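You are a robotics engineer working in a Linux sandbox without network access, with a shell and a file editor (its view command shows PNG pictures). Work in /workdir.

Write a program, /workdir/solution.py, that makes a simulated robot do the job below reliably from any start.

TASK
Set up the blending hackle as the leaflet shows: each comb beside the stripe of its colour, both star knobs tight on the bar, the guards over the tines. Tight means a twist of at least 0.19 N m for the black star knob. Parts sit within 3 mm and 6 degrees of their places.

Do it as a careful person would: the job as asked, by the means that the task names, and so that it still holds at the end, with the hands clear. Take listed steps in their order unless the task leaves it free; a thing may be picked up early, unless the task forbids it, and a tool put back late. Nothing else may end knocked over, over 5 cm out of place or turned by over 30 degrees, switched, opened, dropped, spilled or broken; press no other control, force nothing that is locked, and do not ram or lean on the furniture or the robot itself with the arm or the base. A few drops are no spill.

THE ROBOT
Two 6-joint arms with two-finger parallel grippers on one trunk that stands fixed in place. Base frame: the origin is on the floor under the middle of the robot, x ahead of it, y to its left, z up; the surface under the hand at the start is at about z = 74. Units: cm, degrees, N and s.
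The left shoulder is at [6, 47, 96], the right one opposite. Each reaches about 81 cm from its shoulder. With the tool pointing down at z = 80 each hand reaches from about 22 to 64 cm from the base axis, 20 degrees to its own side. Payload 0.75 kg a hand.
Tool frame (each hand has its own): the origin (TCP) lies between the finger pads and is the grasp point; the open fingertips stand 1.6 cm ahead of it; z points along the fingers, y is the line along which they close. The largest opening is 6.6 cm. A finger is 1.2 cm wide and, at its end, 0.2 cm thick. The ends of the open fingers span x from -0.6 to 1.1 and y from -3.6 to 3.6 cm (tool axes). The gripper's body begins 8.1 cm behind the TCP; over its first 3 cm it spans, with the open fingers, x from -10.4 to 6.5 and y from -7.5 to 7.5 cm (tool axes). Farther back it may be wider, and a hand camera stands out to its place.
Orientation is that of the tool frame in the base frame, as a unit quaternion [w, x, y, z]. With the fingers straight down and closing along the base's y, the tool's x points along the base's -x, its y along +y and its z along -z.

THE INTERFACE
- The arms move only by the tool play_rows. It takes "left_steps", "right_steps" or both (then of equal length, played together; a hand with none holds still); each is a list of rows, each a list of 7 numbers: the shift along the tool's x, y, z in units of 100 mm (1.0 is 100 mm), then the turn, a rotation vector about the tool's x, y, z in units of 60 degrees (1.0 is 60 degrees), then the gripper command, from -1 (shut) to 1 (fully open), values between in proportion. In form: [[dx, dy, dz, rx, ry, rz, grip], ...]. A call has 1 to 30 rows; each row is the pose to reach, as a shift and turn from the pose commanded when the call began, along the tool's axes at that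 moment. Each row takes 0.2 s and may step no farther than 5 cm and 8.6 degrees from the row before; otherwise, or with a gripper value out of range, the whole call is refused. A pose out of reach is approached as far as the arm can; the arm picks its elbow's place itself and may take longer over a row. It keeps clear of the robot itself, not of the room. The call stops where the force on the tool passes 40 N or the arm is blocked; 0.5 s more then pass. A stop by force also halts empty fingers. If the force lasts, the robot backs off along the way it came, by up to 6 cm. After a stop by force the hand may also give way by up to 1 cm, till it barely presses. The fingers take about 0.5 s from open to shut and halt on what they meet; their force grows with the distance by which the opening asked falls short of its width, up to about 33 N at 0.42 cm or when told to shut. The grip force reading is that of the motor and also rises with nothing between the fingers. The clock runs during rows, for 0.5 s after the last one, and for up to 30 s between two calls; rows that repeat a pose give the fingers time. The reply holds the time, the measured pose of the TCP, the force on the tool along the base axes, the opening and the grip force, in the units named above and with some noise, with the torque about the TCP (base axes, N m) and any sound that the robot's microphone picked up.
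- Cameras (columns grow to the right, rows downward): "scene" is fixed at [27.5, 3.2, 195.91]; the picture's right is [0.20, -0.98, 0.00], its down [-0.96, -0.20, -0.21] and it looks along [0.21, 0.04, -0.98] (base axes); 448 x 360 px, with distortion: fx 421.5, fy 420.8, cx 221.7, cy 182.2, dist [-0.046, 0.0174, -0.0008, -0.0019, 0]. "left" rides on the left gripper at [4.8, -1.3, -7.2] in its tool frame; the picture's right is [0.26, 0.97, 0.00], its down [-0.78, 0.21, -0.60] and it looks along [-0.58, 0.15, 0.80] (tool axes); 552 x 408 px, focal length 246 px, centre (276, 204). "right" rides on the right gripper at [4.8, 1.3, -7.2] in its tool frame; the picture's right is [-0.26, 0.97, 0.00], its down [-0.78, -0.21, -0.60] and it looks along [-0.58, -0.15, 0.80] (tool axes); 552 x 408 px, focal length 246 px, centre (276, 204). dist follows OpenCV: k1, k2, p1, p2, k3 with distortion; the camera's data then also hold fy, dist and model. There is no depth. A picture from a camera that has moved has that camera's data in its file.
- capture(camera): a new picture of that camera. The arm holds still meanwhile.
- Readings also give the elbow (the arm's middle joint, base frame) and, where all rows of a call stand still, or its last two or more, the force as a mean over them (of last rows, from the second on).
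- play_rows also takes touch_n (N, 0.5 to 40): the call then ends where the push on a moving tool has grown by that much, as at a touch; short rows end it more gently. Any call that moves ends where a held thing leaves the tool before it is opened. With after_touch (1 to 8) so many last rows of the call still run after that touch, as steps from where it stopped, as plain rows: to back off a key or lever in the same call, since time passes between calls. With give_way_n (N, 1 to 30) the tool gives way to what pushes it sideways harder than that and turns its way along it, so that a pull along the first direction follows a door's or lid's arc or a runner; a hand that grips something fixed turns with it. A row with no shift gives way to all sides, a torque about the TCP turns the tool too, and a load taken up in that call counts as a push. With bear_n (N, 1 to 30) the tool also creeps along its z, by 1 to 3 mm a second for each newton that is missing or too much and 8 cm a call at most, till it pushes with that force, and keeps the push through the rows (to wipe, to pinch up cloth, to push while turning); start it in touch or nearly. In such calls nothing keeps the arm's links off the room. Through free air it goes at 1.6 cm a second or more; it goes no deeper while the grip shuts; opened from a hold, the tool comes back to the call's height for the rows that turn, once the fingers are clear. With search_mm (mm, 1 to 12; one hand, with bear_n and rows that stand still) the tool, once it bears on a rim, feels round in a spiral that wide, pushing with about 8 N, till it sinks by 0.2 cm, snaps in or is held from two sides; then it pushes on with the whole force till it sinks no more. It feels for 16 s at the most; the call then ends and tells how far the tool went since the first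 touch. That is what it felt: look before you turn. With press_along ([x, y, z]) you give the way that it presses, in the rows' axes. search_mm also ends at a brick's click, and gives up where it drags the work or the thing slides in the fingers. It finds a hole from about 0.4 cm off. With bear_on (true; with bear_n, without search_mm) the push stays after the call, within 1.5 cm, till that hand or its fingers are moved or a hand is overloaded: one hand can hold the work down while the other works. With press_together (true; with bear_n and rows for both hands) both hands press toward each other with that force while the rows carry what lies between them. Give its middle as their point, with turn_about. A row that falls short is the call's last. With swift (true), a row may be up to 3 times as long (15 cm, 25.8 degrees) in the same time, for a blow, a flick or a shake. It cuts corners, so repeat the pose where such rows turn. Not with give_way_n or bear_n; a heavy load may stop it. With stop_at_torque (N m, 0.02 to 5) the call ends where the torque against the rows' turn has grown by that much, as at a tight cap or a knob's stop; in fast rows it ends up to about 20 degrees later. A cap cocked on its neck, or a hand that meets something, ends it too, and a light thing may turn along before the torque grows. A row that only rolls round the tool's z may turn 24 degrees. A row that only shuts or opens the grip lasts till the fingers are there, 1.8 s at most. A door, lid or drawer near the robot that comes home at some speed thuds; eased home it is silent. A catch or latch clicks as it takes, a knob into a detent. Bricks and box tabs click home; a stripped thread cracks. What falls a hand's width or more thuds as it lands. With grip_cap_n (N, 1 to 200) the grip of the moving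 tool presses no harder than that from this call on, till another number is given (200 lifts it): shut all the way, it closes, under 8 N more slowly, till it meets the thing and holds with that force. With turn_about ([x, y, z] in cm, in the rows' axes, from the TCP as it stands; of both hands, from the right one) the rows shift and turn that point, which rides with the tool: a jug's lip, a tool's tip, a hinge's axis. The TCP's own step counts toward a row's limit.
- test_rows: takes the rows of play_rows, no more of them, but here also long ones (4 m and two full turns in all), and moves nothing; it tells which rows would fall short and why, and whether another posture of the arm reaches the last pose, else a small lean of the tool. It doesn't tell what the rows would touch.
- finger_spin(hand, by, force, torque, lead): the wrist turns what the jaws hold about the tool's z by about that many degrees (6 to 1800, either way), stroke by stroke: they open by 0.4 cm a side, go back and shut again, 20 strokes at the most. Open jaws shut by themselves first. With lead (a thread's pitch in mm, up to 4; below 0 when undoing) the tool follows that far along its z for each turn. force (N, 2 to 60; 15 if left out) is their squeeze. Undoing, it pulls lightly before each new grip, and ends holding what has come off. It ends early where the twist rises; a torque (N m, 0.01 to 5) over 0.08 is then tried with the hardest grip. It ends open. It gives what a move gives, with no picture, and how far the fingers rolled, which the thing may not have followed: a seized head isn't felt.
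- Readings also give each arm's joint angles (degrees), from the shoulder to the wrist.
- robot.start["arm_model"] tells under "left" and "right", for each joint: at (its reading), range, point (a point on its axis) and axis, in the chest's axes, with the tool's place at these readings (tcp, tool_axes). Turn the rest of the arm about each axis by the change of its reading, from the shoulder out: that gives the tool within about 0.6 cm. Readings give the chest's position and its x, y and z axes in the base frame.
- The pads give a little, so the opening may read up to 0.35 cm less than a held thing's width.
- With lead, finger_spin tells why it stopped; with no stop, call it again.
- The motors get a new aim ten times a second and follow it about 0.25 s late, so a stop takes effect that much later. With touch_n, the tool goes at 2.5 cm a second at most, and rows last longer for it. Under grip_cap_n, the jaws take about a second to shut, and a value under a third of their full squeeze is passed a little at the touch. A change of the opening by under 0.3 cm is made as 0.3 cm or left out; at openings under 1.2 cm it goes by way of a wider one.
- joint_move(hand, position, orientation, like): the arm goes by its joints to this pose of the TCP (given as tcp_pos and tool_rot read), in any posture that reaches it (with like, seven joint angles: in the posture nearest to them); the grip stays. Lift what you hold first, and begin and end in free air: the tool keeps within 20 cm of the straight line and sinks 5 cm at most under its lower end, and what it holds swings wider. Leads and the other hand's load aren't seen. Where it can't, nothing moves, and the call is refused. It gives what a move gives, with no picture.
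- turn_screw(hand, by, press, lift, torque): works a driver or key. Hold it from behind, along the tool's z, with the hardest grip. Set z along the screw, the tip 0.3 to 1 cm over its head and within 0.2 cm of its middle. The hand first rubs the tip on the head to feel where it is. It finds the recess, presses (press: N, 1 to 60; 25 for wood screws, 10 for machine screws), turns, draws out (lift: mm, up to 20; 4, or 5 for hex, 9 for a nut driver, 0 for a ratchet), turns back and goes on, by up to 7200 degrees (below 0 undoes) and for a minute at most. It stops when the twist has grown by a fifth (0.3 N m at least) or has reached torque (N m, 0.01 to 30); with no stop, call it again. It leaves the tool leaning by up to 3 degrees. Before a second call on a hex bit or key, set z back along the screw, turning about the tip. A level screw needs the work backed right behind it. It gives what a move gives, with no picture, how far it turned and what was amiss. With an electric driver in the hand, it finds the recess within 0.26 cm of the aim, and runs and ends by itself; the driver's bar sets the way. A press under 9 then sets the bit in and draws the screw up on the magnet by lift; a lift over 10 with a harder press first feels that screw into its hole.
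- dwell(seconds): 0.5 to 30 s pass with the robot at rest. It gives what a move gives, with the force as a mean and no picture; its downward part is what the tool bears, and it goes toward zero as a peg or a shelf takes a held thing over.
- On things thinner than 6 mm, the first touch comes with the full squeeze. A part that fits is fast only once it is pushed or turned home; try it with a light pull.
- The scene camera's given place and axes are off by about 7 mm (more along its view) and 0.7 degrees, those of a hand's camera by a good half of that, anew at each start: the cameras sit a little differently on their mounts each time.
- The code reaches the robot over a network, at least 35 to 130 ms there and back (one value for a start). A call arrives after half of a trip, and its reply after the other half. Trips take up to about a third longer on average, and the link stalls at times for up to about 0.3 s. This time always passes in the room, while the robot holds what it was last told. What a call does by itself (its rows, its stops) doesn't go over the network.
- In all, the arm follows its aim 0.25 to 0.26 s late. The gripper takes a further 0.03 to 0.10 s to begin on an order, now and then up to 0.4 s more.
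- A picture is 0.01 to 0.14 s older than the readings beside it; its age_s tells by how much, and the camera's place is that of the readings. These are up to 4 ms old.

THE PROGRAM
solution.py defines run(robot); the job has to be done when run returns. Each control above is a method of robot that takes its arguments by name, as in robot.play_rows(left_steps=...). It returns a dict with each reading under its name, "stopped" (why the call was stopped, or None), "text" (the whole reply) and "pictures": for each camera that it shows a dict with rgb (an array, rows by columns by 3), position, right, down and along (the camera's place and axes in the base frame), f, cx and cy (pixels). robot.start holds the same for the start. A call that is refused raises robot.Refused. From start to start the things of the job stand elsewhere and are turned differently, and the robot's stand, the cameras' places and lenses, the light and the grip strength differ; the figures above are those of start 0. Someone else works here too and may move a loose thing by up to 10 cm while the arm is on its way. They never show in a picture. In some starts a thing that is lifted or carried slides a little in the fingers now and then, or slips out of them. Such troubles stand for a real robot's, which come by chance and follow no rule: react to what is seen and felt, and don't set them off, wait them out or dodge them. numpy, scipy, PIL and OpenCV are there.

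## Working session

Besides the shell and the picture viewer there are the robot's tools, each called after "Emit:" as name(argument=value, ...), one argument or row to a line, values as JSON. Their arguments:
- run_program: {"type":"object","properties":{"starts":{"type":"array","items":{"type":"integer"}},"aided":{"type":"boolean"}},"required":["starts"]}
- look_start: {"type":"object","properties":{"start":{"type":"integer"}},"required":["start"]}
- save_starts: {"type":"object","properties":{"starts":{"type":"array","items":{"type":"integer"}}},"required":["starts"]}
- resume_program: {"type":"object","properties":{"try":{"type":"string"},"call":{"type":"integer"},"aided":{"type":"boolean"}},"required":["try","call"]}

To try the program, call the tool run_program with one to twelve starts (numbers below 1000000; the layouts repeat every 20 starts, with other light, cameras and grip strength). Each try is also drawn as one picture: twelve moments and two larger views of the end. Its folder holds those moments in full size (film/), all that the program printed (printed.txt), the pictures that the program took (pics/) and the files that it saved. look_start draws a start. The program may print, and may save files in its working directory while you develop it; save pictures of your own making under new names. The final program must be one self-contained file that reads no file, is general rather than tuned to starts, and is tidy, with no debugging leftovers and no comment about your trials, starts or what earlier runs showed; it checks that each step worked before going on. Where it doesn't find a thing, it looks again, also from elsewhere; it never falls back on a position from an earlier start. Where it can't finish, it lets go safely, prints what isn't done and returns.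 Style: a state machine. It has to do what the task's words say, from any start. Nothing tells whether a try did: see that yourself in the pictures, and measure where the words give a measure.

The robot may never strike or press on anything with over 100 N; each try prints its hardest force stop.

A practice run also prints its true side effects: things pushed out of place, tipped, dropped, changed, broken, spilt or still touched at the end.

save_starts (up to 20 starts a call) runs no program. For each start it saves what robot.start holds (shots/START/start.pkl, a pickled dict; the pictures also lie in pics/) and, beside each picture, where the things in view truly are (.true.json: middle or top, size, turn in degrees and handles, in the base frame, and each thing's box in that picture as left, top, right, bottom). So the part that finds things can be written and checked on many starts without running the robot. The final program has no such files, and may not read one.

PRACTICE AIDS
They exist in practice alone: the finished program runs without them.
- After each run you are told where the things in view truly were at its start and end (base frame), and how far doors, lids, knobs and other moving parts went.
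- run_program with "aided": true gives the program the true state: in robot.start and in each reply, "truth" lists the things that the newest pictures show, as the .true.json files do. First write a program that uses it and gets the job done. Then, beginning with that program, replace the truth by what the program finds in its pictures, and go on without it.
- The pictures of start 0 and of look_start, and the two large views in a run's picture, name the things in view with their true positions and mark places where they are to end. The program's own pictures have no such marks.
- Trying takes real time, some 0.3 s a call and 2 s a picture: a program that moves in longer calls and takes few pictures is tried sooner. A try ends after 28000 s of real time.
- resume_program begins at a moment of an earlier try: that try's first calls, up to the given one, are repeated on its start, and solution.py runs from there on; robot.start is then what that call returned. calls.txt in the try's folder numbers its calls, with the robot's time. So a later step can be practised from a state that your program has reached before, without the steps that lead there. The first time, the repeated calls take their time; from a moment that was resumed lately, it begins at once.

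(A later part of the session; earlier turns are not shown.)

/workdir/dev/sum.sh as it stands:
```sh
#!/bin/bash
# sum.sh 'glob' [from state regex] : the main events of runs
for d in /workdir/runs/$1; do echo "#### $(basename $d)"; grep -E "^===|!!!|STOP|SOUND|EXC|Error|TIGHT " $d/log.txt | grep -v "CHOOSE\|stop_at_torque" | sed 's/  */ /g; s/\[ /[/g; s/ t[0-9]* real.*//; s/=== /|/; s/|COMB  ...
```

Emit:
run_program(
  starts=[613,700,701,702,703,704,705,706,707,710,714,717],
)

```text
start 613: the program ran to its end; ended at 1651 s after 907 calls; force stops 0; side effects: none; picture: runs/043_start613/film.png
truly, at the start (base frame, cm): hackle block middle [48.4, -13.9, 76.8], turned -178.0 degrees; fine blue comb middle [63.2, 37.5, 79.2], turned -172.0 degrees; fine blue comb middle [47.4, 31.1, 79.2], turned 32.0 degrees; fine blue comb middle [44.1, 21.2, 79.2], turned -19.0 degrees; fine blue comb middle [64.4, 24.2, 79.2], turned 74.0 degrees; coarse red comb middle [56.4, 25.6, 79.2], turned 159.0 degrees; coarse red comb middle [51.5, 36.8, 79.2], turned 100.0 degrees; coarse red comb middle [54.7, 18.9, 79.2], turned 67.0 degrees; coarse red comb middle [40.5, 29.7, 79.2], turned 16.0 degrees; clamp bar middle [45.2, -24.1, 75.9], turned -178.0 degrees; tine guard middle [48.2, -33.0, 76.6], turned 5.0 degrees; tine guard middle [48.6, -38.5, 76.6], turned 5.0 degrees; black star knob middle [43.4, -50.5, 75.1], turned -56.0 degrees; hackle comb tray middle [49.4, 26.4, 74.6], turned -87.0 degrees; hackle bar tray middle [48.4, -35.5, 74.6], turned -85.0 degrees
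truly, at the end (base frame, cm): hackle block middle [38.3, -6.1, 76.8], turned 108.0 degrees; fine blue comb middle [35.9, -4.5, 81.0], turned 108.0 degrees; fine blue comb middle [38.8, -13.0, 81.0], turned -72.0 degrees; fine blue comb middle [37.4, -8.8, 81.0], turned -72.0 degrees; fine blue comb middle [34.5, -0.3, 81.0], turned 108.0 degrees; coarse red comb middle [39.1, -3.4, 81.0], turned 108.0 degrees; coarse red comb middle [40.6, -7.7, 81.0], turned 108.0 degrees; coarse red comb middle [37.7, 0.8, 81.0], turned 108.0 degrees; coarse red comb middle [42.0, -12.0, 81.0], turned -72.0 degrees; clamp bar middle [38.3, -6.0, 78.2], turned -72.0 degrees; tine guard middle [36.6, -6.6, 85.0], turned 108.0 degrees; tine guard middle [39.9, -5.6, 85.0], turned 108.0 degrees; black star knob middle [42.1, -17.7, 79.7], turned 111.0 degrees; black star knob middle [34.4, 5.5, 79.7], turned -42.0 degrees; hackle bar tray middle [48.4, -36.0, 74.6], turned -85.0 degrees; hackle comb tray middle [49.6, 26.4, 74.6], turned -87.0 degrees
knob: the knob lies otherwise than it seemed
The hackle is set up.

start 700: the program ran to its end; ended at 1377 s after 779 calls; force stops 0; side effects: none; picture: runs/043_start700/film.png
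truly, at the start (base frame, cm): hackle block middle [55.4, -0.4, 76.8], turned -6.0 degrees; fine blue comb middle [67.7, 37.6, 79.2], turned 63.0 degrees; fine blue comb middle [56.2, 35.3, 79.2], turned 127.0 degrees; fine blue comb middle [43.9, 28.5, 79.2], turned -96.0 degrees; fine blue comb middle [65.0, 26.8, 79.2], turned -91.0 degrees; coarse red comb middle [62.3, 34.9, 79.2], turned -95.0 degrees; coarse red comb middle [49.0, 38.6, 79.2], turned -115.0 degrees; coarse red comb middle [49.7, 28.6, 79.2], turned 145.0 degrees; coarse red comb middle [40.5, 36.9, 79.2], turned 72.0 degrees; clamp bar middle [53.7, -22.5, 75.9], turned -8.0 degrees; tine guard middle [53.0, -28.5, 76.6], turned -8.0 degrees; tine guard middle [51.5, -32.9, 76.6], turned -8.0 degrees; black star knob middle [37.7, -40.6, 75.5], turned 33.0 degrees; black star knob middle [43.0, -37.0, 75.5], turned -31.0 degrees; hackle bar tray middle [52.6, -31.0, 74.6], turned -98.0 degrees
truly, at the end (base frame, cm): hackle block middle [39.8, 1.4, 76.8], turned -87.0 degrees; fine blue comb middle [41.4, 3.7, 81.0], turned -87.0 degrees; fine blue comb middle [41.6, -0.8, 81.0], turned 93.0 degrees; fine blue comb middle [41.8, -5.3, 81.0], turned -88.0 degrees; fine blue comb middle [41.2, 8.3, 81.0], turned -87.0 degrees; coarse red comb middle [37.8, 8.1, 81.0], turned -87.0 degrees; coarse red comb middle [38.2, -0.9, 81.0], turned 93.0 degrees; coarse red comb middle [38.0, 3.6, 81.0], turned 93.0 degrees; coarse red comb middle [38.4, -5.4, 81.0], turned 93.0 degrees; clamp bar middle [39.9, 1.4, 78.2], turned 93.0 degrees; tine guard middle [38.1, 1.4, 85.0], turned 93.0 degrees; tine guard middle [41.5, 1.5, 85.0], turned 93.0 degrees; black star knob middle [40.4, -10.8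, 79.7], turned 6.0 degrees; black star knob middle [39.2, 13.6, 79.7], turned 176.0 degrees; hackle bar tray middle [53.0, -30.8, 74.6], turned -97.0 degrees; hackle comb tray middle [53.3, 35.5, 74.6], turned -93.0 degrees
The hackle is set up.

start 701: the program ran to its end; ended at 1446 s after 769 calls; force stops 0; side effects: none; picture: runs/043_start701/film.png
truly, at the start (base frame, cm): hackle block middle [45.2, 0.8, 76.8], turned -137.0 degrees; fine blue comb middle [54.6, 41.1, 79.2], turned 21.0 degrees; fine blue comb middle [48.9, 32.5, 79.2], turned -44.0 degrees; fine blue comb middle [30.5, 27.4, 79.2], turned -58.0 degrees; fine blue comb middle [56.2, 25.0, 79.2], turned 85.0 degrees; coarse red comb middle [54.5, 36.6, 79.2], turned -12.0 degrees; coarse red comb middle [39.3, 40.9, 79.2], turned -106.0 degrees; coarse red comb middle [36.6, 25.2, 79.2], turned 107.0 degrees; coarse red comb middle [30.2, 37.0, 79.2], turned 38.0 degrees; clamp bar middle [43.7, -24.5, 75.9], turned -7.0 degrees; tine guard middle [43.0, -30.5, 76.6], turned -7.0 degrees; tine guard middle [42.4, -36.0, 76.6], turned -7.0 degrees; black star knob middle [33.6, -38.9, 75.5], turned 44.0 degrees; black star knob middle [38.3, -41.3, 75.5], turned 30.0 degrees; hackle comb tray middle [43.2, 33.7, 74.6], turned -86.0 degrees; hackle bar tray middle [42.7, -33.0, 74.6], turned -97.0 degrees
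truly, at the end (base frame, cm): hackle block middle [36.8, 1.5, 76.8], turned -106.0 degrees; fine blue comb middle [39.1, 3.1, 81.0], turned -106.0 degrees; fine blue comb middle [37.9, -1.2, 81.0], turned -106.0 degrees; fine blue comb middle [36.6, -5.4, 81.0], turned -106.0 degrees; fine blue comb middle [40.4, 7.5, 81.0], turned 74.0 degrees; coarse red comb middle [37.2, 8.5, 81.0], turned -106.0 degrees; coarse red comb middle [34.6, -0.2, 81.0], turned -106.0 degrees; coarse red comb middle [35.9, 4.1, 81.0], turned 73.0 degrees; coarse red comb middle [33.3, -4.5, 81.0], turned -106.0 degrees; clamp bar middle [36.9, 1.5, 78.2], turned 74.0 degrees; tine guard middle [35.2, 1.9, 85.0], turned 74.0 degrees; tine guard middle [38.5, 0.9, 85.0], turned 73.0 degrees; black star knob middle [40.3, 13.2, 79.7], turned -117.0 degrees; black star knob middle [33.4, -10.2, 79.7], turned 92.0 degrees; hackle bar tray middle [42.7, -33.0, 74.6], turned -97.0 degrees; hackle comb tray middle [43.2, 33.7, 74.6], turned -86.0 degrees
The hackle is set up.

start 702: the program ran to its end; ended at 1649 s after 921 calls; force stops 1, the hardest at 40 N; side effects: none; picture: runs/043_start702/film.png
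truly, at the start (base frame, cm): hackle block middle [54.4, 2.8, 76.8], turned -165.0 degrees; fine blue comb middle [63.6, 38.5, 79.2], turned 171.0 degrees; fine blue comb middle [57.7, 26.6, 79.2], turned 125.0 degrees; fine blue comb middle [50.0, 18.6, 79.2], turned -3.0 degrees; fine blue comb middle [67.4, 18.6, 79.2], turned -82.0 degrees; coarse red comb middle [64.0, 27.6, 79.2], turned -92.0 degrees; coarse red comb middle [55.6, 34.9, 79.2], turned -170.0 degrees; coarse red comb middle [62.6, 19.5, 79.2], turned -12.0 degrees; coarse red comb middle [50.6, 29.8, 79.2], turned -21.0 degrees; clamp bar middle [57.0, -26.8, 75.9], turned -13.0 degrees; tine guard middle [62.7, -32.0, 76.5], turned 170.0 degrees; tine guard middle [54.4, -38.0, 76.6], turned -13.0 degrees; black star knob middle [40.4, -39.8, 75.5], turned -103.0 degrees; black star knob middle [58.0, -43.8, 75.5], turned -23.0 degrees; hackle bar tray middle [55.1, -35.1, 74.6], turned -103.0 degrees
truly, at the end (base frame, cm): hackle block middle [41.8, -2.8, 76.8], turned -86.0 degrees; fine blue comb middle [44.0, -9.5, 81.0], turned -86.0 degrees; coarse red comb middle [40.0, -0.6, 81.0], turned -87.0 degrees; coarse red comb middle [40.5, -9.6, 81.0], turned 94.0 degrees; coarse red comb middle [39.7, 3.8, 81.0], turned -87.0 degrees; coarse red comb middle [40.2, -5.2, 81.0], turned -86.0 degrees; clamp bar middle [41.8, -2.8, 78.2], turned 94.0 degrees; tine guard middle [40.1, -3.0, 85.0], turned -86.0 degrees; tine guard middle [43.5, -2.7, 85.0], turned 94.0 degrees; black star knob middle [41.0, 9.4, 79.7], turned 174.0 degrees; black star knob middle [42.5, -15.0, 79.7], turned 28.0 degrees; hackle comb tray middle [53.0, 27.9, 74.6], turned -87.0 degrees; hackle bar tray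 middle [55.1, -35.1, 74.6], turned -103.0 degrees
comb: the fingers can't get at the red comb
bar: the right arm was stopped: stopped in row 5 (right hand): the held thing left the tool; the commanded pose is now the measured one
The hackle is set up.

start 703: the program ran to its end; ended at 1509 s after 841 calls; force stops 0; side effects: none; picture: runs/043_start703/film.png
truly, at the start (base frame, cm): hackle block middle [52.0, 1.2, 76.8], turned -85.0 degrees; fine blue comb middle [55.2, 37.1, 79.2], turned -17.0 degrees; fine blue comb middle [45.3, 33.7, 79.2], turned -66.0 degrees; fine blue comb middle [33.8, 32.9, 79.2], turned -41.0 degrees; fine blue comb middle [53.7, 26.3, 79.2], turned 175.0 degrees; coarse red comb middle [54.5, 32.7, 79.2], turned 154.0 degrees; coarse red comb middle [51.3, 42.0, 79.2], turned 1.0 degrees; coarse red comb middle [44.1, 27.8, 79.2], turned -67.0 degrees; coarse red comb middle [36.4, 37.8, 79.2], turned 77.0 degrees; clamp bar middle [50.7, -24.8, 75.9], turned 2.0 degrees; tine guard middle [50.9, -30.8, 76.6], turned 2.0 degrees; tine guard middle [51.0, -36.3, 76.6], turned 2.0 degrees; black star knob middle [35.8, -42.4, 75.5], turned 25.0 degrees; hackle comb tray middle [48.2, 34.5, 74.6], turned -100.0 degrees; hackle bar tray middle [50.9, -33.3, 74.6], turned -88.0 degrees
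truly, at the end (base frame, cm): hackle block middle [41.1, 0.7, 76.8], turned -92.0 degrees; fine blue comb middle [42.9, 2.9, 81.0], turned -92.0 degrees; fine blue comb middle [42.6, -6.1, 81.0], turned -92.0 degrees; fine blue comb middle [42.8, -1.6, 81.0], turned -92.0 degrees; fine blue comb middle [43.1, 7.4, 81.0], turned 88.0 degrees; coarse red comb middle [39.7, 7.6, 81.0], turned 88.0 degrees; coarse red comb middle [39.5, 3.0, 81.0], turned -92.0 degrees; coarse red comb middle [39.4, -1.5, 81.0], turned -92.0 degrees; coarse red comb middle [39.2, -5.9, 81.0], turned 88.0 degrees; clamp bar middle [41.2, 0.7, 78.2], turned 88.0 degrees; tine guard middle [39.4, 0.9, 85.0], turned 88.0 degrees; tine guard middle [42.8, 0.8, 85.0], turned 88.0 degrees; black star knob middle [41.6, 12.9, 79.7], turned -53.0 degrees; black star knob middle [40.7, -11.5, 79.7], turned -42.0 degrees; hackle comb tray middle [48.2, 34.5, 74.6], turned -100.0 degrees; hackle bar tray middle [50.8, -34.9, 74.6], turned -85.0 degrees
guard: the guard lies otherwise than it seemed
guard: the guard lies otherwise than it seemed
The hackle is set up.

start 704: the program ran to its end; ended at 1511 s after 845 calls; force stops 0; side effects: none; picture: runs/043_start704/film.png
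truly, at the start (base frame, cm): hackle block middle [51.9, 5.6, 76.8], turned -14.0 degrees; fine blue comb middle [55.2, 42.9, 79.2], turned -180.0 degrees; fine blue comb middle [50.8, 35.3, 79.2], turned -119.0 degrees; fine blue comb middle [32.5, 29.4, 79.2], turned 96.0 degrees; fine blue comb middle [60.4, 24.7, 79.2], turned -18.0 degrees; coarse red comb middle [59.1, 29.9, 79.2], turned -44.0 degrees; coarse red comb middle [40.7, 40.0, 79.2], turned -163.0 degrees; coarse red comb middle [41.6, 24.5, 79.2], turned 84.0 degrees; coarse red comb middle [35.0, 35.3, 79.2], turned 89.0 degrees; clamp bar middle [52.6, -23.1, 75.9], turned 11.0 degrees; tine guard middle [49.2, -31.1, 76.6], turned -6.0 degrees; tine guard middle [43.5, -35.9, 76.5], turned 178.0 degrees; black star knob middle [34.4, -47.6, 75.3], turned -178.0 degrees; black star knob middle [45.5, -42.7, 75.5], turned -156.0 degrees; hackle comb tray middle [46.7, 32.0, 74.6], turned -93.0 degrees; hackle bar tray middle [48.9, -33.6, 74.6], turned -96.0 degrees
truly, at the end (base frame, cm): hackle block middle [37.3, -0.1, 76.8], turned -79.0 degrees; fine blue comb middle [40.3, -6.4, 81.0], turned 101.0 degrees; fine blue comb middle [37.8, 6.8, 81.0], turned -79.0 degrees; coarse red comb middle [34.4, 6.2, 81.0], turned -79.0 degrees; coarse red comb middle [36.0, -2.7, 81.0], turned 101.0 degrees; coarse red comb middle [35.2, 1.8, 81.0], turned 101.0 degrees; coarse red comb middle [36.9, -7.1, 81.0], turned 101.0 degrees; clamp bar middle [37.3, -0.1, 78.2], turned 101.0 degrees; tine guard middle [35.6, -0.4, 85.0], turned 101.0 degrees; tine guard middle [39.0, 0.3, 85.0], turned -79.0 degrees; black star knob middle [39.6, -12.1, 79.7], turned -97.0 degrees; black star knob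 middle [35.1, 11.9, 79.7], turned -178.0 degrees; hackle comb tray middle [46.7, 32.0, 74.6], turned -93.0 degrees; hackle bar tray middle [49.0, -33.6, 74.6], turned -96.0 degrees
knob: the knob lies otherwise than it seemed
knob: something is in the right hand's way
The hackle is set up.

start 705: the program ran to its end; ended at 1763 s after 915 calls; force stops 0; side effects: none; picture: runs/043_start705/film.png
truly, at the start (base frame, cm): hackle block middle [53.7, -2.6, 76.8], turned -175.0 degrees; fine blue comb middle [58.6, 42.0, 79.2], turned -163.0 degrees; fine blue comb middle [52.6, 32.1, 79.2], turned 109.0 degrees; fine blue comb middle [36.8, 24.7, 79.2], turned 14.0 degrees; fine blue comb middle [60.8, 23.5, 79.2], turned -12.0 degrees; coarse red comb middle [62.0, 33.9, 79.2], turned -103.0 degrees; coarse red comb middle [49.7, 40.6, 79.2], turned -96.0 degrees; coarse red comb middle [47.3, 25.8, 79.2], turned -100.0 degrees; coarse red comb middle [43.8, 30.0, 79.2], turned -63.0 degrees; clamp bar middle [48.3, -27.7, 75.9], turned -1.0 degrees; tine guard middle [48.2, -33.7, 76.6], turned -1.0 degrees; tine guard middle [48.1, -39.2, 76.6], turned -1.0 degrees; black star knob middle [34.9, -40.8, 75.5], turned 125.0 degrees; black star knob middle [43.9, -43.2, 75.5], turned 34.0 degrees; hackle bar tray middle [48.1, -36.2, 74.6], turned -91.0 degrees
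truly, at the end (base frame, cm): hackle block middle [38.0, -0.1, 76.8], turned -105.0 degrees; fine blue comb middle [40.3, 1.6, 81.0], turned 75.0 degrees; fine blue comb middle [39.1, -2.8, 81.0], turned 75.0 degrees; fine blue comb middle [38.0, -7.0, 81.0], turned -105.0 degrees; fine blue comb middle [41.4, 5.9, 81.0], turned -105.0 degrees; coarse red comb middle [38.2, 6.9, 81.0], turned -105.0 degrees; coarse red comb middle [35.9, -1.9, 81.0], turned -105.0 degrees; coarse red comb middle [37.0, 2.5, 81.0], turned -105.0 degrees; coarse red comb middle [34.7, -6.2, 81.0], turned -105.0 degrees; clamp bar middle [38.1, -0.1, 78.2], turned 75.0 degrees; tine guard middle [36.4, 0.3, 85.0], turned 75.0 degrees; tine guard middle [39.7, -0.6, 85.0], turned 75.0 degrees; black star knob middle [41.2, 11.7, 79.7], turned -67.0 degrees; black star knob middle [34.9, -11.9, 79.7], turned 3.0 degrees; hackle comb tray middle [48.5, 33.2, 74.6], turned -99.0 degrees; hackle bar tray middle [48.1, -36.2, 74.6], turned -91.0 degrees
The hackle is set up.

start 706: the program ran to its end; ended at 1520 s after 873 calls; force stops 0; side effects: none; picture: runs/043_start706/film.png
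truly, at the start (base frame, cm): hackle block middle [46.6, -3.1, 76.8], turned -148.0 degrees; fine blue comb middle [53.3, 36.3, 79.2], turned 31.0 degrees; fine blue comb middle [43.1, 33.5, 79.2], turned -99.0 degrees; fine blue comb middle [39.4, 30.8, 79.2], turned -103.0 degrees; fine blue comb middle [53.4, 25.8, 79.2], turned -121.0 degrees; coarse red comb middle [54.6, 31.1, 79.2], turned -38.0 degrees; coarse red comb middle [47.5, 43.4, 79.2], turned 27.0 degrees; coarse red comb middle [44.6, 24.4, 79.2], turned 173.0 degrees; coarse red comb middle [28.9, 35.8, 79.2], turned 114.0 degrees; clamp bar middle [51.2, -26.3, 75.9], turned -16.0 degrees; tine guard middle [45.1, -32.0, 76.6], turned -9.0 degrees; tine guard middle [44.3, -37.5, 76.6], turned -9.0 degrees; black star knob middle [37.5, -45.0, 75.5], turned -47.0 degrees; hackle comb tray middle [43.1, 33.5, 74.6], turned -100.0 degrees; hackle bar tray middle [44.7, -34.5, 74.6], turned -99.0 degrees
truly, at the end (base frame, cm): hackle block middle [36.7, 3.0, 76.8], turned -107.0 degrees; fine blue comb middle [38.9, 4.7, 81.0], turned -107.0 degrees; fine blue comb middle [37.7, 0.4, 81.0], turned -107.0 degrees; fine blue comb middle [36.4, -4.0, 81.0], turned -106.0 degrees; fine blue comb middle [40.3, 9.0, 81.0], turned -107.0 degrees; coarse red comb middle [37.0, 9.9, 81.0], turned -107.0 degrees; coarse red comb middle [34.4, 1.3, 81.0], turned -107.0 degrees; coarse red comb middle [35.7, 5.6, 81.0], turned 73.0 degrees; coarse red comb middle [33.1, -3.0, 81.0], turned 73.0 degrees; clamp bar middle [36.7, 3.0, 78.2], turned 73.0 degrees; tine guard middle [35.1, 3.4, 85.0], turned 74.0 degrees; tine guard middle [38.3, 2.4, 85.0], turned 74.0 degrees; black star knob middle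 [40.2, 14.7, 79.7], turned 140.0 degrees; black star knob middle [33.2, -8.7, 79.7], turned -54.0 degrees; hackle comb tray middle [43.1, 33.5, 74.6], turned -100.0 degrees; hackle bar tray middle [44.7, -34.5, 74.6], turned -99.0 degrees
tighten: the knob is not tight yet
The hackle is set up.

start 707: the program ran to its end; ended at 1604 s after 889 calls; force stops 6, the hardest at 40 N; side effects: none; picture: runs/043_start707/film.png
truly, at the start (base frame, cm): hackle block middle [51.4, 6.8, 76.8], turned 168.0 degrees; fine blue comb middle [56.8, 44.2, 79.2], turned -3.0 degrees; fine blue comb middle [53.0, 32.8, 79.2], turned -138.0 degrees; fine blue comb middle [36.5, 26.0, 79.2], turned -50.0 degrees; fine blue comb middle [61.8, 27.9, 79.2], turned 60.0 degrees; coarse red comb middle [56.0, 38.0, 79.2], turned 31.0 degrees; coarse red comb middle [49.8, 41.5, 79.2], turned 12.0 degrees; coarse red comb middle [46.3, 29.1, 79.2], turned -2.0 degrees; coarse red comb middle [43.1, 38.8, 79.2], turned -1.0 degrees; clamp bar middle [49.1, -12.9, 74.6], turned 156.0 degrees; tine guard middle [47.7, -32.1, 76.6], turned -1.0 degrees; tine guard middle [47.6, -37.6, 76.6], turned -1.0 degrees; black star knob middle [34.3, -39.5, 75.5], turned 114.0 degrees; black star knob middle [41.7, -41.4, 75.5], turned 102.0 degrees; hackle comb tray middle [47.7, 35.1, 74.6], turned -95.0 degrees
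truly, at the end (base frame, cm): hackle block middle [37.0, -2.4, 76.8], turned 101.0 degrees; fine blue comb middle [34.9, -0.5, 81.0], turned -79.0 degrees; fine blue comb middle [35.8, -5.0, 81.0], turned 101.0 degrees; fine blue comb middle [36.6, -9.4, 81.0], turned -80.0 degrees; fine blue comb middle [34.1, 3.9, 81.0], turned -80.0 degrees; coarse red comb middle [37.4, 4.6, 81.0], turned -79.0 degrees; coarse red comb middle [39.9, -8.8, 81.0], turned -79.0 degrees; clamp bar middle [37.1, -2.4, 78.2], turned -79.0 degrees; tine guard middle [35.3, -2.7, 85.0], turned 100.0 degrees; tine guard middle [38.7, -2.1, 85.0], turned 100.0 degrees; black star knob middle [34.8, 9.6, 79.7], turned 9.0 degrees; black star knob middle [39.2, -14.4, 79.7], turned 116.0 degrees; hackle comb tray middle [47.7, 35.1, 74.6], turned -95.0 degrees; hackle bar tray middle [47.6, -34.6, 74.6], turned -91.0 degrees
The hackle is set up.

start 710: the program ran to its end; ended at 1736 s after 937 calls; force stops 0; side effects: none; picture: runs/043_start710/film.png
truly, at the start (base frame, cm): hackle block middle [56.8, -4.6, 76.8], turned 20.0 degrees; fine blue comb middle [58.3, 41.0, 79.2], turned -96.0 degrees; fine blue comb middle [51.2, 29.1, 79.2], turned -96.0 degrees; fine blue comb middle [39.5, 25.7, 79.2], turned 141.0 degrees; fine blue comb middle [63.1, 21.8, 79.2], turned -32.0 degrees; coarse red comb middle [66.2, 36.4, 79.2], turned 95.0 degrees; coarse red comb middle [48.1, 41.1, 79.2], turned 172.0 degrees; coarse red comb middle [55.6, 23.8, 79.2], turned -88.0 degrees; coarse red comb middle [39.2, 31.0, 79.2], turned -143.0 degrees; clamp bar middle [54.6, -24.2, 75.9], turned -5.0 degrees; tine guard middle [54.1, -30.2, 76.6], turned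 -5.0 degrees; tine guard middle [53.7, -35.7, 76.6], turned -5.0 degrees; black star knob middle [47.2, -46.4, 75.1], turned -12.0 degrees; black star knob middle [59.5, -43.5, 75.5], turned 128.0 degrees; hackle bar tray middle [53.9, -32.7, 74.6], turned -95.0 degrees
truly, at the end (base frame, cm): hackle block middle [39.3, -0.6, 76.8], turned -87.0 degrees; fine blue comb middle [40.9, 1.7, 81.0], turned -87.0 degrees; fine blue comb middle [41.2, -2.8, 81.0], turned -87.0 degrees; fine blue comb middle [41.4, -7.2, 81.0], turned 93.0 degrees; fine blue comb middle [40.7, 6.2, 81.0], turned -87.0 degrees; coarse red comb middle [37.3, 6.1, 81.0], turned 93.0 degrees; coarse red comb middle [37.8, -2.9, 81.0], turned 93.0 degrees; coarse red comb middle [37.5, 1.5, 81.0], turned -87.0 degrees; coarse red comb middle [38.0, -7.4, 81.0], turned 93.0 degrees; clamp bar middle [39.4, -0.6, 78.2], turned 93.0 degrees; tine guard middle [37.6, -0.8, 85.0], turned 93.0 degrees; tine guard middle [41.1, -0.7, 85.0], turned 93.0 degrees; black star knob middle [38.7, 11.6, 79.7], turned 22.0 degrees; black star knob middle [40.0, -12.8, 79.7], turned -83.0 degrees; hackle comb tray middle [51.7, 31.9, 74.6], turned -93.0 degrees; hackle bar tray middle [53.9, -32.7, 74.6], turned -95.0 degrees
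stage: the knob lies otherwise than it seemed
stage: the right hand can't reach there
The hackle is set up.

start 714: the program ran to its end; ended at 1396 s after 716 calls; force stops 0; side effects: none; picture: runs/043_start714/film.png
truly, at the start (base frame, cm): hackle block middle [45.4, -8.5, 76.8], turned -45.0 degrees; fine blue comb middle [48.1, 33.9, 79.2], turned -120.0 degrees; fine blue comb middle [37.5, 24.7, 79.2], turned -76.0 degrees; fine blue comb middle [32.3, 14.9, 79.2], turned -55.0 degrees; fine blue comb middle [47.4, 16.2, 79.2], turned 6.0 degrees; coarse red comb middle [48.6, 21.2, 79.2], turned -78.0 degrees; coarse red comb middle [38.6, 33.4, 79.2], turned -176.0 degrees; coarse red comb middle [41.8, 18.8, 79.2], turned -34.0 degrees; coarse red comb middle [32.6, 31.4, 79.2], turned 169.0 degrees; clamp bar middle [44.9, -31.2, 75.9], turned 5.0 degrees; tine guard middle [47.1, -38.8, 76.6], turned 8.0 degrees; tine guard middle [45.9, -42.7, 76.6], turned 5.0 degrees; black star knob middle [34.3, -47.8, 75.5], turned -120.0 degrees; black star knob middle [53.0, -49.9, 75.5], turned -39.0 degrees; hackle bar tray middle [45.7, -39.7, 74.6], turned -85.0 degrees; hackle comb tray middle [42.9, 24.3, 74.6], turned -88.0 degrees
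truly, at the end (base frame, cm): hackle block middle [37.1, -5.7, 76.8], turned -66.0 degrees; fine blue comb middle [37.7, -2.9, 81.0], turned 114.0 degrees; fine blue comb middle [41.4, -11.1, 81.0], turned -66.0 degrees; fine blue comb middle [39.6, -7.1, 81.0], turned -66.0 degrees; fine blue comb middle [35.9, 1.1, 81.0], turned -65.0 degrees; coarse red comb middle [32.8, -0.3, 81.0], turned -66.0 degrees; coarse red comb middle [36.5, -8.4, 81.0], turned 114.0 degrees; coarse red comb middle [34.6, -4.3, 81.0], turned -66.0 degrees; coarse red comb middle [38.3, -12.5, 81.0], turned 114.0 degrees; clamp bar middle [37.2, -5.7, 78.2], turned 114.0 degrees; tine guard middle [35.5, -6.3, 85.0], turned 114.0 degrees; tine guard middle [38.6, -5.0, 85.0], turned 114.0 degrees; black star knob middle [32.1, 5.4, 79.7], turned 130.0 degrees; black star knob middle [42.1, -16.8, 79.7], turned 134.0 degrees; hackle bar tray middle [45.7, -39.7, 74.6], turned -85.0 degrees; hackle comb tray middle [42.9, 24.3, 74.6], turned -88.0 degrees
The hackle is set up.

start 717: the program ran to its end; ended at 1105 s after 598 calls; force stops 0; side effects: none; picture: runs/043_start717/film.png
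truly, at the start (base frame, cm): hackle block middle [53.4, -10.8, 76.8], turned 49.0 degrees; fine blue comb middle [68.4, 33.3, 79.2], turned -82.0 degrees; fine blue comb middle [53.4, 26.2, 79.2], turned -86.0 degrees; fine blue comb middle [50.4, 19.3, 79.2], turned -108.0 degrees; fine blue comb middle [66.4, 22.8, 79.2], turned -58.0 degrees; coarse red comb middle [60.0, 27.2, 79.2], turned 115.0 degrees; coarse red comb middle [56.9, 33.7, 79.2], turned 14.0 degrees; coarse red comb middle [57.2, 18.3, 79.2], turned -86.0 degrees; coarse red comb middle [47.6, 28.5, 79.2], turned 66.0 degrees; clamp bar middle [57.5, -35.4, 75.9], turned 178.0 degrees; tine guard middle [54.3, -42.4, 76.6], turned -11.0 degrees; tine guard middle [49.3, -46.7, 76.4], turned -23.0 degrees; black star knob middle [36.9, -50.8, 75.5], turned 19.0 degrees; black star knob middle [54.6, -55.1, 75.5], turned -160.0 degrees; hackle comb tray middle [53.4, 26.2, 74.6], turned -87.0 degrees; hackle bar tray middle [53.8, -44.9, 74.6], turned -101.0 degrees
truly, at the end (base frame, cm): hackle block middle [38.2, -4.5, 76.8], turned 90.0 degrees; fine blue comb middle [36.6, -2.3, 81.0], turned -90.0 degrees; fine blue comb middle [36.5, -11.3, 81.0], turned -90.0 degrees; fine blue comb middle [36.6, -6.8, 81.0], turned -90.0 degrees; fine blue comb middle [36.6, 2.3, 81.0], turned -89.0 degrees; coarse red comb middle [40.0, -2.2, 81.0], turned 90.0 degrees; coarse red comb middle [39.9, -6.7, 81.0], turned -90.0 degrees; coarse red comb middle [39.9, 2.3, 81.0], turned -90.0 degrees; coarse red comb middle [39.9, -11.2, 81.0], turned 90.0 degrees; clamp bar middle [46.7, -11.3, 74.6], turned -89.0 degrees; tine guard middle [54.3, -42.4, 76.6], turned -11.0 degrees; tine guard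 middle [49.3, -46.7, 76.4], turned -23.0 degrees; black star knob middle [40.9, 49.2, 74.9], turned 120.0 degrees; hackle bar tray middle [53.9, -44.9, 74.6], turned -101.0 degrees; hackle comb tray middle [53.7, 26.2, 74.6], turned -87.0 degrees; hackle leaflet middle [86.8, -5.1, 87.3], turned -95.0 degrees
bar: the right arm was stopped: stopped in row 6 (right hand): the held thing left the tool; the commanded pose is now the measured one
bar: the fingers can't get at the bar
bar: something is in the right hand's way
bar: something is in the right hand's way
bar: something is in the right hand's way
bar: the fingers did not get the bar
bar: something is in the right hand's way
bar: something is in the right hand's way
bar: something is in the right hand's way
bar: something is in the right hand's way
```

```bash
cd /workdir && dev/sum.sh '043_start717' 80 && n=$(grep -n "=== BAR" runs/043_start717/log.txt | head -1 | cut -d: -f1) && sed -n "$n,+110p" runs/043_start717/log.txt | sed 's/  */ /g' | cut -c1-200
```

```text
#### 043_start717
|STAGE #16 |STAGE #30 t44 t60 t77 t97 t111 c111 c148 c170 c188 c207 c231 c253 c272 |BAR #290 #299 STOP play_rows {} clock: 500.2 !!! bar: the right arm was stopped: stopped in row 6 (right hand): the held thing left the tool; the commanded |RECOVER #299 |SURVEY #301 |BAR #333 |BAR #346 !!! bar: the fingers can't get at the bar |BAR #349 !!! bar: something is in the right hand's way |RECOVER #355 |SURVEY #355 |BAR #386 !!! bar: something is in the right hand's way |RECOVER #392 |SURVEY #392 |BAR #421 !!! bar: something is in the right hand's way |RECOVER #426 |SURVEY #426 |BAR #455 !!! bar: the fingers did not get the bar |RECOVER #461 |SURVEY #462 |BAR #491 !!! bar: something is in the right hand's way |RECOVER #496 |SURVEY #496 |BAR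 #525 !!! bar: something is in the right hand's way |RECOVER #530 |SURVEY #530 |BAR #558 !!! bar: something is in the right hand's way |RECOVER #564 |SURVEY #564 |BAR #593 !!! bar: something is in the right hand's way |RECOVER #598 
=== BAR #290 t483 real 534
 #291 t487 l rows 15 tip [ 28.9 34.97 106.02] miss [-0.1 -0.03 0.02] lean 10 w 6.61 F [5.1, -3.5, 2.8] 
 #292 t491 r rows 16 tip [ 56.71 -34.81 79.36] miss [0.03 0.18 0.04] lean 16 w 4.03 F [2.6, 1.0, 2.5] 
 sight #293r share 0.93 n 80 bar [ 57.71 -35.05 76.56] yaw 178 tilt 1 off [ 0.21 0.03 0.47 -0.65 -0.5 -0.1 ]
 #294 grip r 3.7 -> 3.64 0.1
 #295 t494 r rows 6 tip [ 57.13 -35.07 75.1 ] miss [-0.58 -0.03 -0.36] lean 15 w 3.64 F [-8.2, -1.5, 2.0] 
 #296 grip r 0.0 -> 2.25 32.7
 #297 t497 r rows 5 tip [ 57.2 -35.1 77.64] miss [ 0.02 -0.05 -0.47] lean 15 w 2.25 F [1.0, 1.1, -8.3] 
 see_held #298r share 0.93 n 74 bar moved [ 0.11 -0. -0.04 0.12 0.5 0.06]
#299 STOP play_rows {} clock: 500.2
!!! bar: the right arm was stopped: stopped in row 6 (right hand): the held thing left the tool; the commanded pose is now the measured one
=== RECOVER #299 t500 real 545
 #300 grip r 3.7 -> 3.71 0.1
 #301 t503 r rows 5 tip [ 57.43 -33.63 91.16] miss [-0.21 -0.17 -0.38] lean 14 w 3.71 F [0.5, 0.1, -5.9] 
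=== SURVEY #301 t503 real 546
 #302 t506 r rows 13 tip [ 29.05 -35.01 106.26] miss [ 0.05 -0.01 0.26] lean 11 w 3.71 F [6.1, 3.2, 4.0] 
 #303 t508 l rows 5 tip [ 32.53 33.4 103.01] miss [-0.1 -0.01 -0.26] lean 9 w 6.61 F [-6.0, 4.0, -4.5] 
 #303 t508 r rows 5 tip [ 32.31 -33.56 103.16] miss [-0.32 -0.15 -0.11] lean 10 w 6.61 F [-5.1, -1.6, -1.3] 
 see_tray #304l share 1.00 n 249 [53.7 26.45 75.23] yaw 3 tilt 1 surprise -1
 see_tray #305r share 0.80 n 249 [ 54.06 -44.52 75.34] yaw -11 tilt 0 surprise -1
 #306 t512 l rows 15 tip [ 45.6 50.37 101.19] miss [-0.04 -0.04 -0.08] lean 0 w 6.61 F [-9.9, -1.0, -3.7] 
 #306 t512 r rows 15 tip [ 45.62 -50.41 101.12] miss [-0.01 0. -0.15] lean 0 w 6.61 F [-6.8, 1.2, -2.9] 
 see_tray #307l share 0.94 n 221 [53.77 26.33 75.51] yaw 3 tilt 0 surprise -1
 see_block #307l share 0.98 n 110 [38.53 -4.28 77.6 ] yaw 91 tilt 0 surprise 0 resid [ 0.06 0.04 0.01 -0.19 -0.05 -0.07]
 see_tray #308r share 0.82 n 272 [ 54.11 -44.5 75.46] yaw -11 tilt 1 surprise -1
 see_block #308r share 0.99 n 133 [38.54 -4.28 77.6 ] yaw 91 tilt 0 surprise 0 resid [-0. 0.01 0.06 0.09 -0.42 0.05]
 #309 t515 l rows 9 tip [ 45.65 33.54 101.27] miss [ 0.02 0.13 -0. ] lean 0 w 6.61 F [-6.3, 3.8, -2.5] 
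 #309 t515 r rows 8 tip [ 45.58 -33.61 101.25] miss [-0.06 -0.2 -0.02] lean 0 w 6.61 F [-9.5, -3.8, -4.4] 
 see_tray #310l share 0.75 n 225 [53.55 26.35 75.04] yaw 3 tilt 2 surprise -1
 see_block #310l share 0.98 n 145 [38.52 -4.24 77.6 ] yaw 91 tilt 0 surprise 0 resid [ 0.12 0.01 0.07 -1.15 -0.13 -0.12]
 see_tray #311r share 0.72 n 152 [ 54.2 -44.56 75.58] yaw -11 tilt 1 surprise -1
 see_block #311r share 0.98 n 187 [38.51 -4.26 77.6 ] yaw 91 tilt 0 surprise 0 resid [-0.01 -0.01 -0.04 -2.75 -0.54 -0.03]
 #312 t518 l rows 9 tip [ 41.64 15.58 101.35] miss [-0. 0.17 0.08] lean 5 w 6.61 F [-9.2, 8.3, -4.4] 
 see_block #313l share 1.00 n 250 [38.52 -4.27 77.6 ] yaw 91 tilt 0 surprise 0 resid [-0.03 0. -0.13 0.08 0.05 -0.01]
 #314 t521 l rows 9 tip [ 42.01 34.76 104.08] miss [ 0.01 -0.24 0.08] lean 0 w 6.61 F [8.8, -4.0, 2.2] 
 #315 t523 r rows 9 tip [ 41.81 -15.5 101.21] miss [ 0.17 -0.09 -0.07] lean 5 w 6.61 F [-10.8, -8.7, -5.0] 
 see_block #316r share 1.00 n 352 [38.54 -4.28 77.6 ] yaw 91 tilt 0 surprise 0 resid [-0.02 0. 0.02 0.79 -0.09 0.05]
 #317 t526 r rows 9 tip [ 42.21 -34.81 104.08] miss [0.21 0.19 0.08] lean 0 w 6.61 F [9.7, 3.7, 3.2] 
 #318 t529 l rows 15 tip [ 28.96 35.03 106.11] miss [-0.04 0.03 0.11] lean 10 w 6.61 F [5.3, -4.4, 4.3] 
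 #319 t532 r rows 11 tip [ 38.57 -14.35 88.22] miss [ 0.02 -0.07 0.2 ] lean 10 w 6.61 F [1.8, 1.6, 4.5] 
 see_block #320r share 0.99 n 390 [38.54 -4.29 77.6 ] yaw 91 tilt 0 surprise 0 resid [-0.01 0. -0.03 -0.36 -0.32 0.02]
 #321 t535 r rows 6 tip [38.49 -7.46 87.87] miss [-0.08 -0.18 -0.15] lean 10 w 6.61 F [-7.4, -9.0, -1.2] 
 see_block #322r share 0.99 n 349 [38.55 -4.3 77.6 ] yaw 91 tilt 0 surprise 0 resid [-0.04 0. -0.01 -0.01 -0.28 0.03]
 seated #322r share 0.54 n 50 CONFIRM bar False shares [0.43 0.54] views 2 [-0. 0.05 0. -0. 0.01 -0.07]
 #323 t537 r rows 6 tip [ 36.88 -13.85 88.03] miss [-0.09 0.22 0.02] lean 10 w 6.61 F [8.1, 7.3, -1.8] 
 see_block #324r share 0.99 n 335 [38.54 -4.3 77.6 ] yaw 91 tilt 0 surprise 0 resid [ 0.01 0.01 -0.05 -0.02 -0.27 0.06]
 seated #324r share 0.99 n 68 CONFIRM blue comb True shares [0.99] views 1 [ 0.02 0.01 0.02 -0. -0.06 0.15]
 seated #324r share 0.93 n 27 CONFIRM blue comb True shares [0.93] views 1 [ 0. -0. 0. -0. -0.02 -0.01]
 seated #324r share 0.92 n 23 CONFIRM blue comb True shares [0.92] views 1 [-0. -0.02 -0. -0.06 0.02 -0.11]
 #325 t541 r rows 15 tip [ 29.03 -34.99 105.92] miss [ 0.03 0.01 -0.08] lean 10 w 6.61 F [5.2, 3.1, 2.9] 
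 #326 t545 l rows 15 tip [33.7 2.58 87.8 ] miss [-0.04 0.15 -0.22] lean 9 w 6.61 F [-5.5, 11.1, 0.6] 
 see_block #327l share 0.99 n 338 [38.54 -4.28 77.6 ] yaw 91 tilt 0 surprise 0 resid [ 0.03 0.01 -0.01 -0.42 0.26 -0.05]
 seated #327l share 1.00 n 52 CONFIRM blue comb True shares [1.] views 2 [ 0. -0.01 0. -0.04 0.02 0.1 ]
 seated #324r share 0.89 n 48 CONFIRM red comb True shares [0.89] views 2 [ 0.02 -0.04 0.01 -0.12 -0.05 0.02]
 #328 t549 l rows 15 tip [ 29.04 34.92 105.9 ] miss [ 0.04 -0.08 -0.1 ] lean 10 w 6.61 F [6.2, -3.1, 3.4] 
 #329 t553 r rows 15 tip [37.92 -4.78 87.91] miss [-0.05 -0.2 -0.1 ] lean 10 w 6.61 F [-7.7, -12.2, -1.2] 
 see_block #330r share 0.98 n 233 [38.54 -4.26 77.6 ] yaw 91 tilt 0 surprise 0 resid [ 0.02 0. 0.05 0.19 0. -0.03]
 seated #330r share 0.83 n 40 CONFIRM red comb True shares [0.71 0.83] views 3 [-0.01 -0.02 0.01 -0.05 0.02 0. ]
 seated #330r share 0.91 n 51 CONFIRM red comb True shares [0.65 0.91] views 3 [-0. -0.04 0.01 -0.13 -0.08 0.03]
 #331 t557 r rows 15 tip [ 29.05 -34.89 105.92] miss [ 0.05 0.11 -0.08] lean 10 w 6.61 F [6.0, 4.1, 2.7] 
 #332 t561 l rows 14 tip [42.3 10.11 87.93] miss [-0.07 0.32 -0.08] lean 10 w 6.61 F [-7.3, 9.5, -0.1] 
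 see_block #333l share 1.00 n 241 [38.53 -4.27 77.6 ] yaw 91 tilt 0 surprise 0 resid [-0.01 0.01 -0.1 -0.17 0.1 0.04]
 seated #333l share 0.84 n 48 CONFIRM red comb True shares [0.84] views 4 [-0.02 -0.01 0.01 -0.03 0.07 -0.02]
 spot share 0.29 n 26 bar edge 32.4 
 [ 59.66 -33.85 89.41] yaw 177 tilt 1 0.29 26
 [ 57.74 -35.43 77.01] yaw 177 tilt 4 0.94 119
 [ 57.74 -35.43 77.01] yaw 177 tilt 4 0.93 118
 [ 54.09 -35.27 77.08] yaw 177 tilt 3 0.77 116
 [ 58.91 -35.47 76.97] yaw 178 tilt 4 0.90 108
 [ 52.33 -35.16 77.07] yaw 177 tilt 3 0.75 119
 -> 1
 spot share 0.00 n 38 guard edge 32.4 
 [ 49.62 -46.36 77.5 ] yaw 157 tilt 1 0.97 128
 [ 54.66 -42.14 77.84] yaw 169 tilt 2 1.00 115
 [ 49.62 -46.37 77.53] yaw 157 tilt 2 0.97 128
 [ 54.66 -42.15 77.87] yaw 169 tilt 2 1.00 115
 [69.07 56.86 78.37] yaw 4 tilt 5 0.66 45
 [ 56.67 -57.3 78.35] yaw 169 tilt 1 0.55 46
 [ 52.03 -32.79 77.91] yaw 173 tilt 1 0.00 38
 [ 49.1 -56.06 77.83] yaw 171 tilt 10 0.64 39
 -> 2
 spot share 0.00 n 12 knob edge 32.4 
 [ 54.86 -54.69 76.16] yaw 20 tilt 0 1.00 32
 [40.78 49.37 76. ] yaw 120 tilt 1 0.97 30
 [ 54.87 -54.76 76.49] yaw 18 tilt 0 1.00 31
 [40.81 49.42 76.31] yaw 0 tilt 0 0.97 30
 [57.09 53.77 76.34] yaw 3 tilt 0 0.29 9
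 [53.31 54.02 76.29] yaw 8 tilt 0 0.00 12
 -> 2
=== CHOOSE #333 t561 real 597
 askew 
=== BAR #333 t561 real 597
 #334 t571 l rows 14 tip [ 28.98 34.79 105.95] miss [-0.02 -0.21 -0.05] lean 10 w 6.61 F [6.5, -4.3, 3.9] 
 #335 t575 r rows 15 tip [ 56.41 -35.3 80.28] miss [-0.09 0.08 0.04] lean 16 w 4.0 F [2.5, 1.0, 3.7] 
 sight #336r share 1.00 n 81 bar [ 57.42 -34.95 76.57] yaw 177 tilt 0 off [ 0.34 -0.47 -0.44 -0.03 -0.11 -0.54]
 #337 grip r 3.7 -> 3.71 0.0
 #338 t578 r rows 7 tip [ 57.06 -35.13 75.24] miss [-0.36 -0.18 -0.24] lean 15 w 3.71 F [-5.0, -1.7, 3.3] 
 #339 grip r 0.0 -> 2.25 32.7
 #340 t581 r rows 5 tip [ 56.8 -35.12 77.73] miss [-0.28 -0.01 -0.49] lean 15 w 2.25 F [2.4, -0.7, -7.9] 
 see_held #341r share 0.97 n 78 bar moved [0. 0. 0. 0. 0. 0.]
 #342 t588 r rows 30 tip [49.76 -4.67 75.77] miss [ 0.42 -0.08 0.31] lean 15 w 2.25 F [0.7, 1.4, 2.5] 
 see_held #343r share 0.95 n 76 bar moved [ 0.04 0.01 -0.1 -0.74 0.46 0.01]
 #344 t590 r rows 5 tip [49.62 -4.62 74.29] miss [ 0.28 -0.06 0.37] lean 15 w 2.25 F [8.4, 5.2, 9.5] push [ 1.35 1.86 -4.79] twist 0.01
 #345 grip r 3.7 -> 3.62 0.1
 #346 t593 r rows 5 tip [49.93 -4.56 77.89] miss [0.05 0.09 0.07] lean 16 w 3.65 F [7.3, 7.0, -5.7] 
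=== CHOOSE #346 t593 real 624
 askew 
=== BAR #346 t593 real 624
 #347 t598 r rows 13 tip [ 49.79 -16.39 78.67] miss [0.05 0.09 0.18] lean 23 w 3.94 F [0.9, 0.9, 4.1] 
 #347 t598 l rows 18 tip [49.65 8.22 78.72] miss [0.18 0.12 0.1 ] lean 22 w 4.0 F [0.6, 0.2, 3.2] 
 sight #348r share 0.98 n 59 bar [ 45.45 -10.72 74.54] yaw 90 tilt 3 off [-6.51 4.23 -0.84 3.16 -0.39 -0.12]
```

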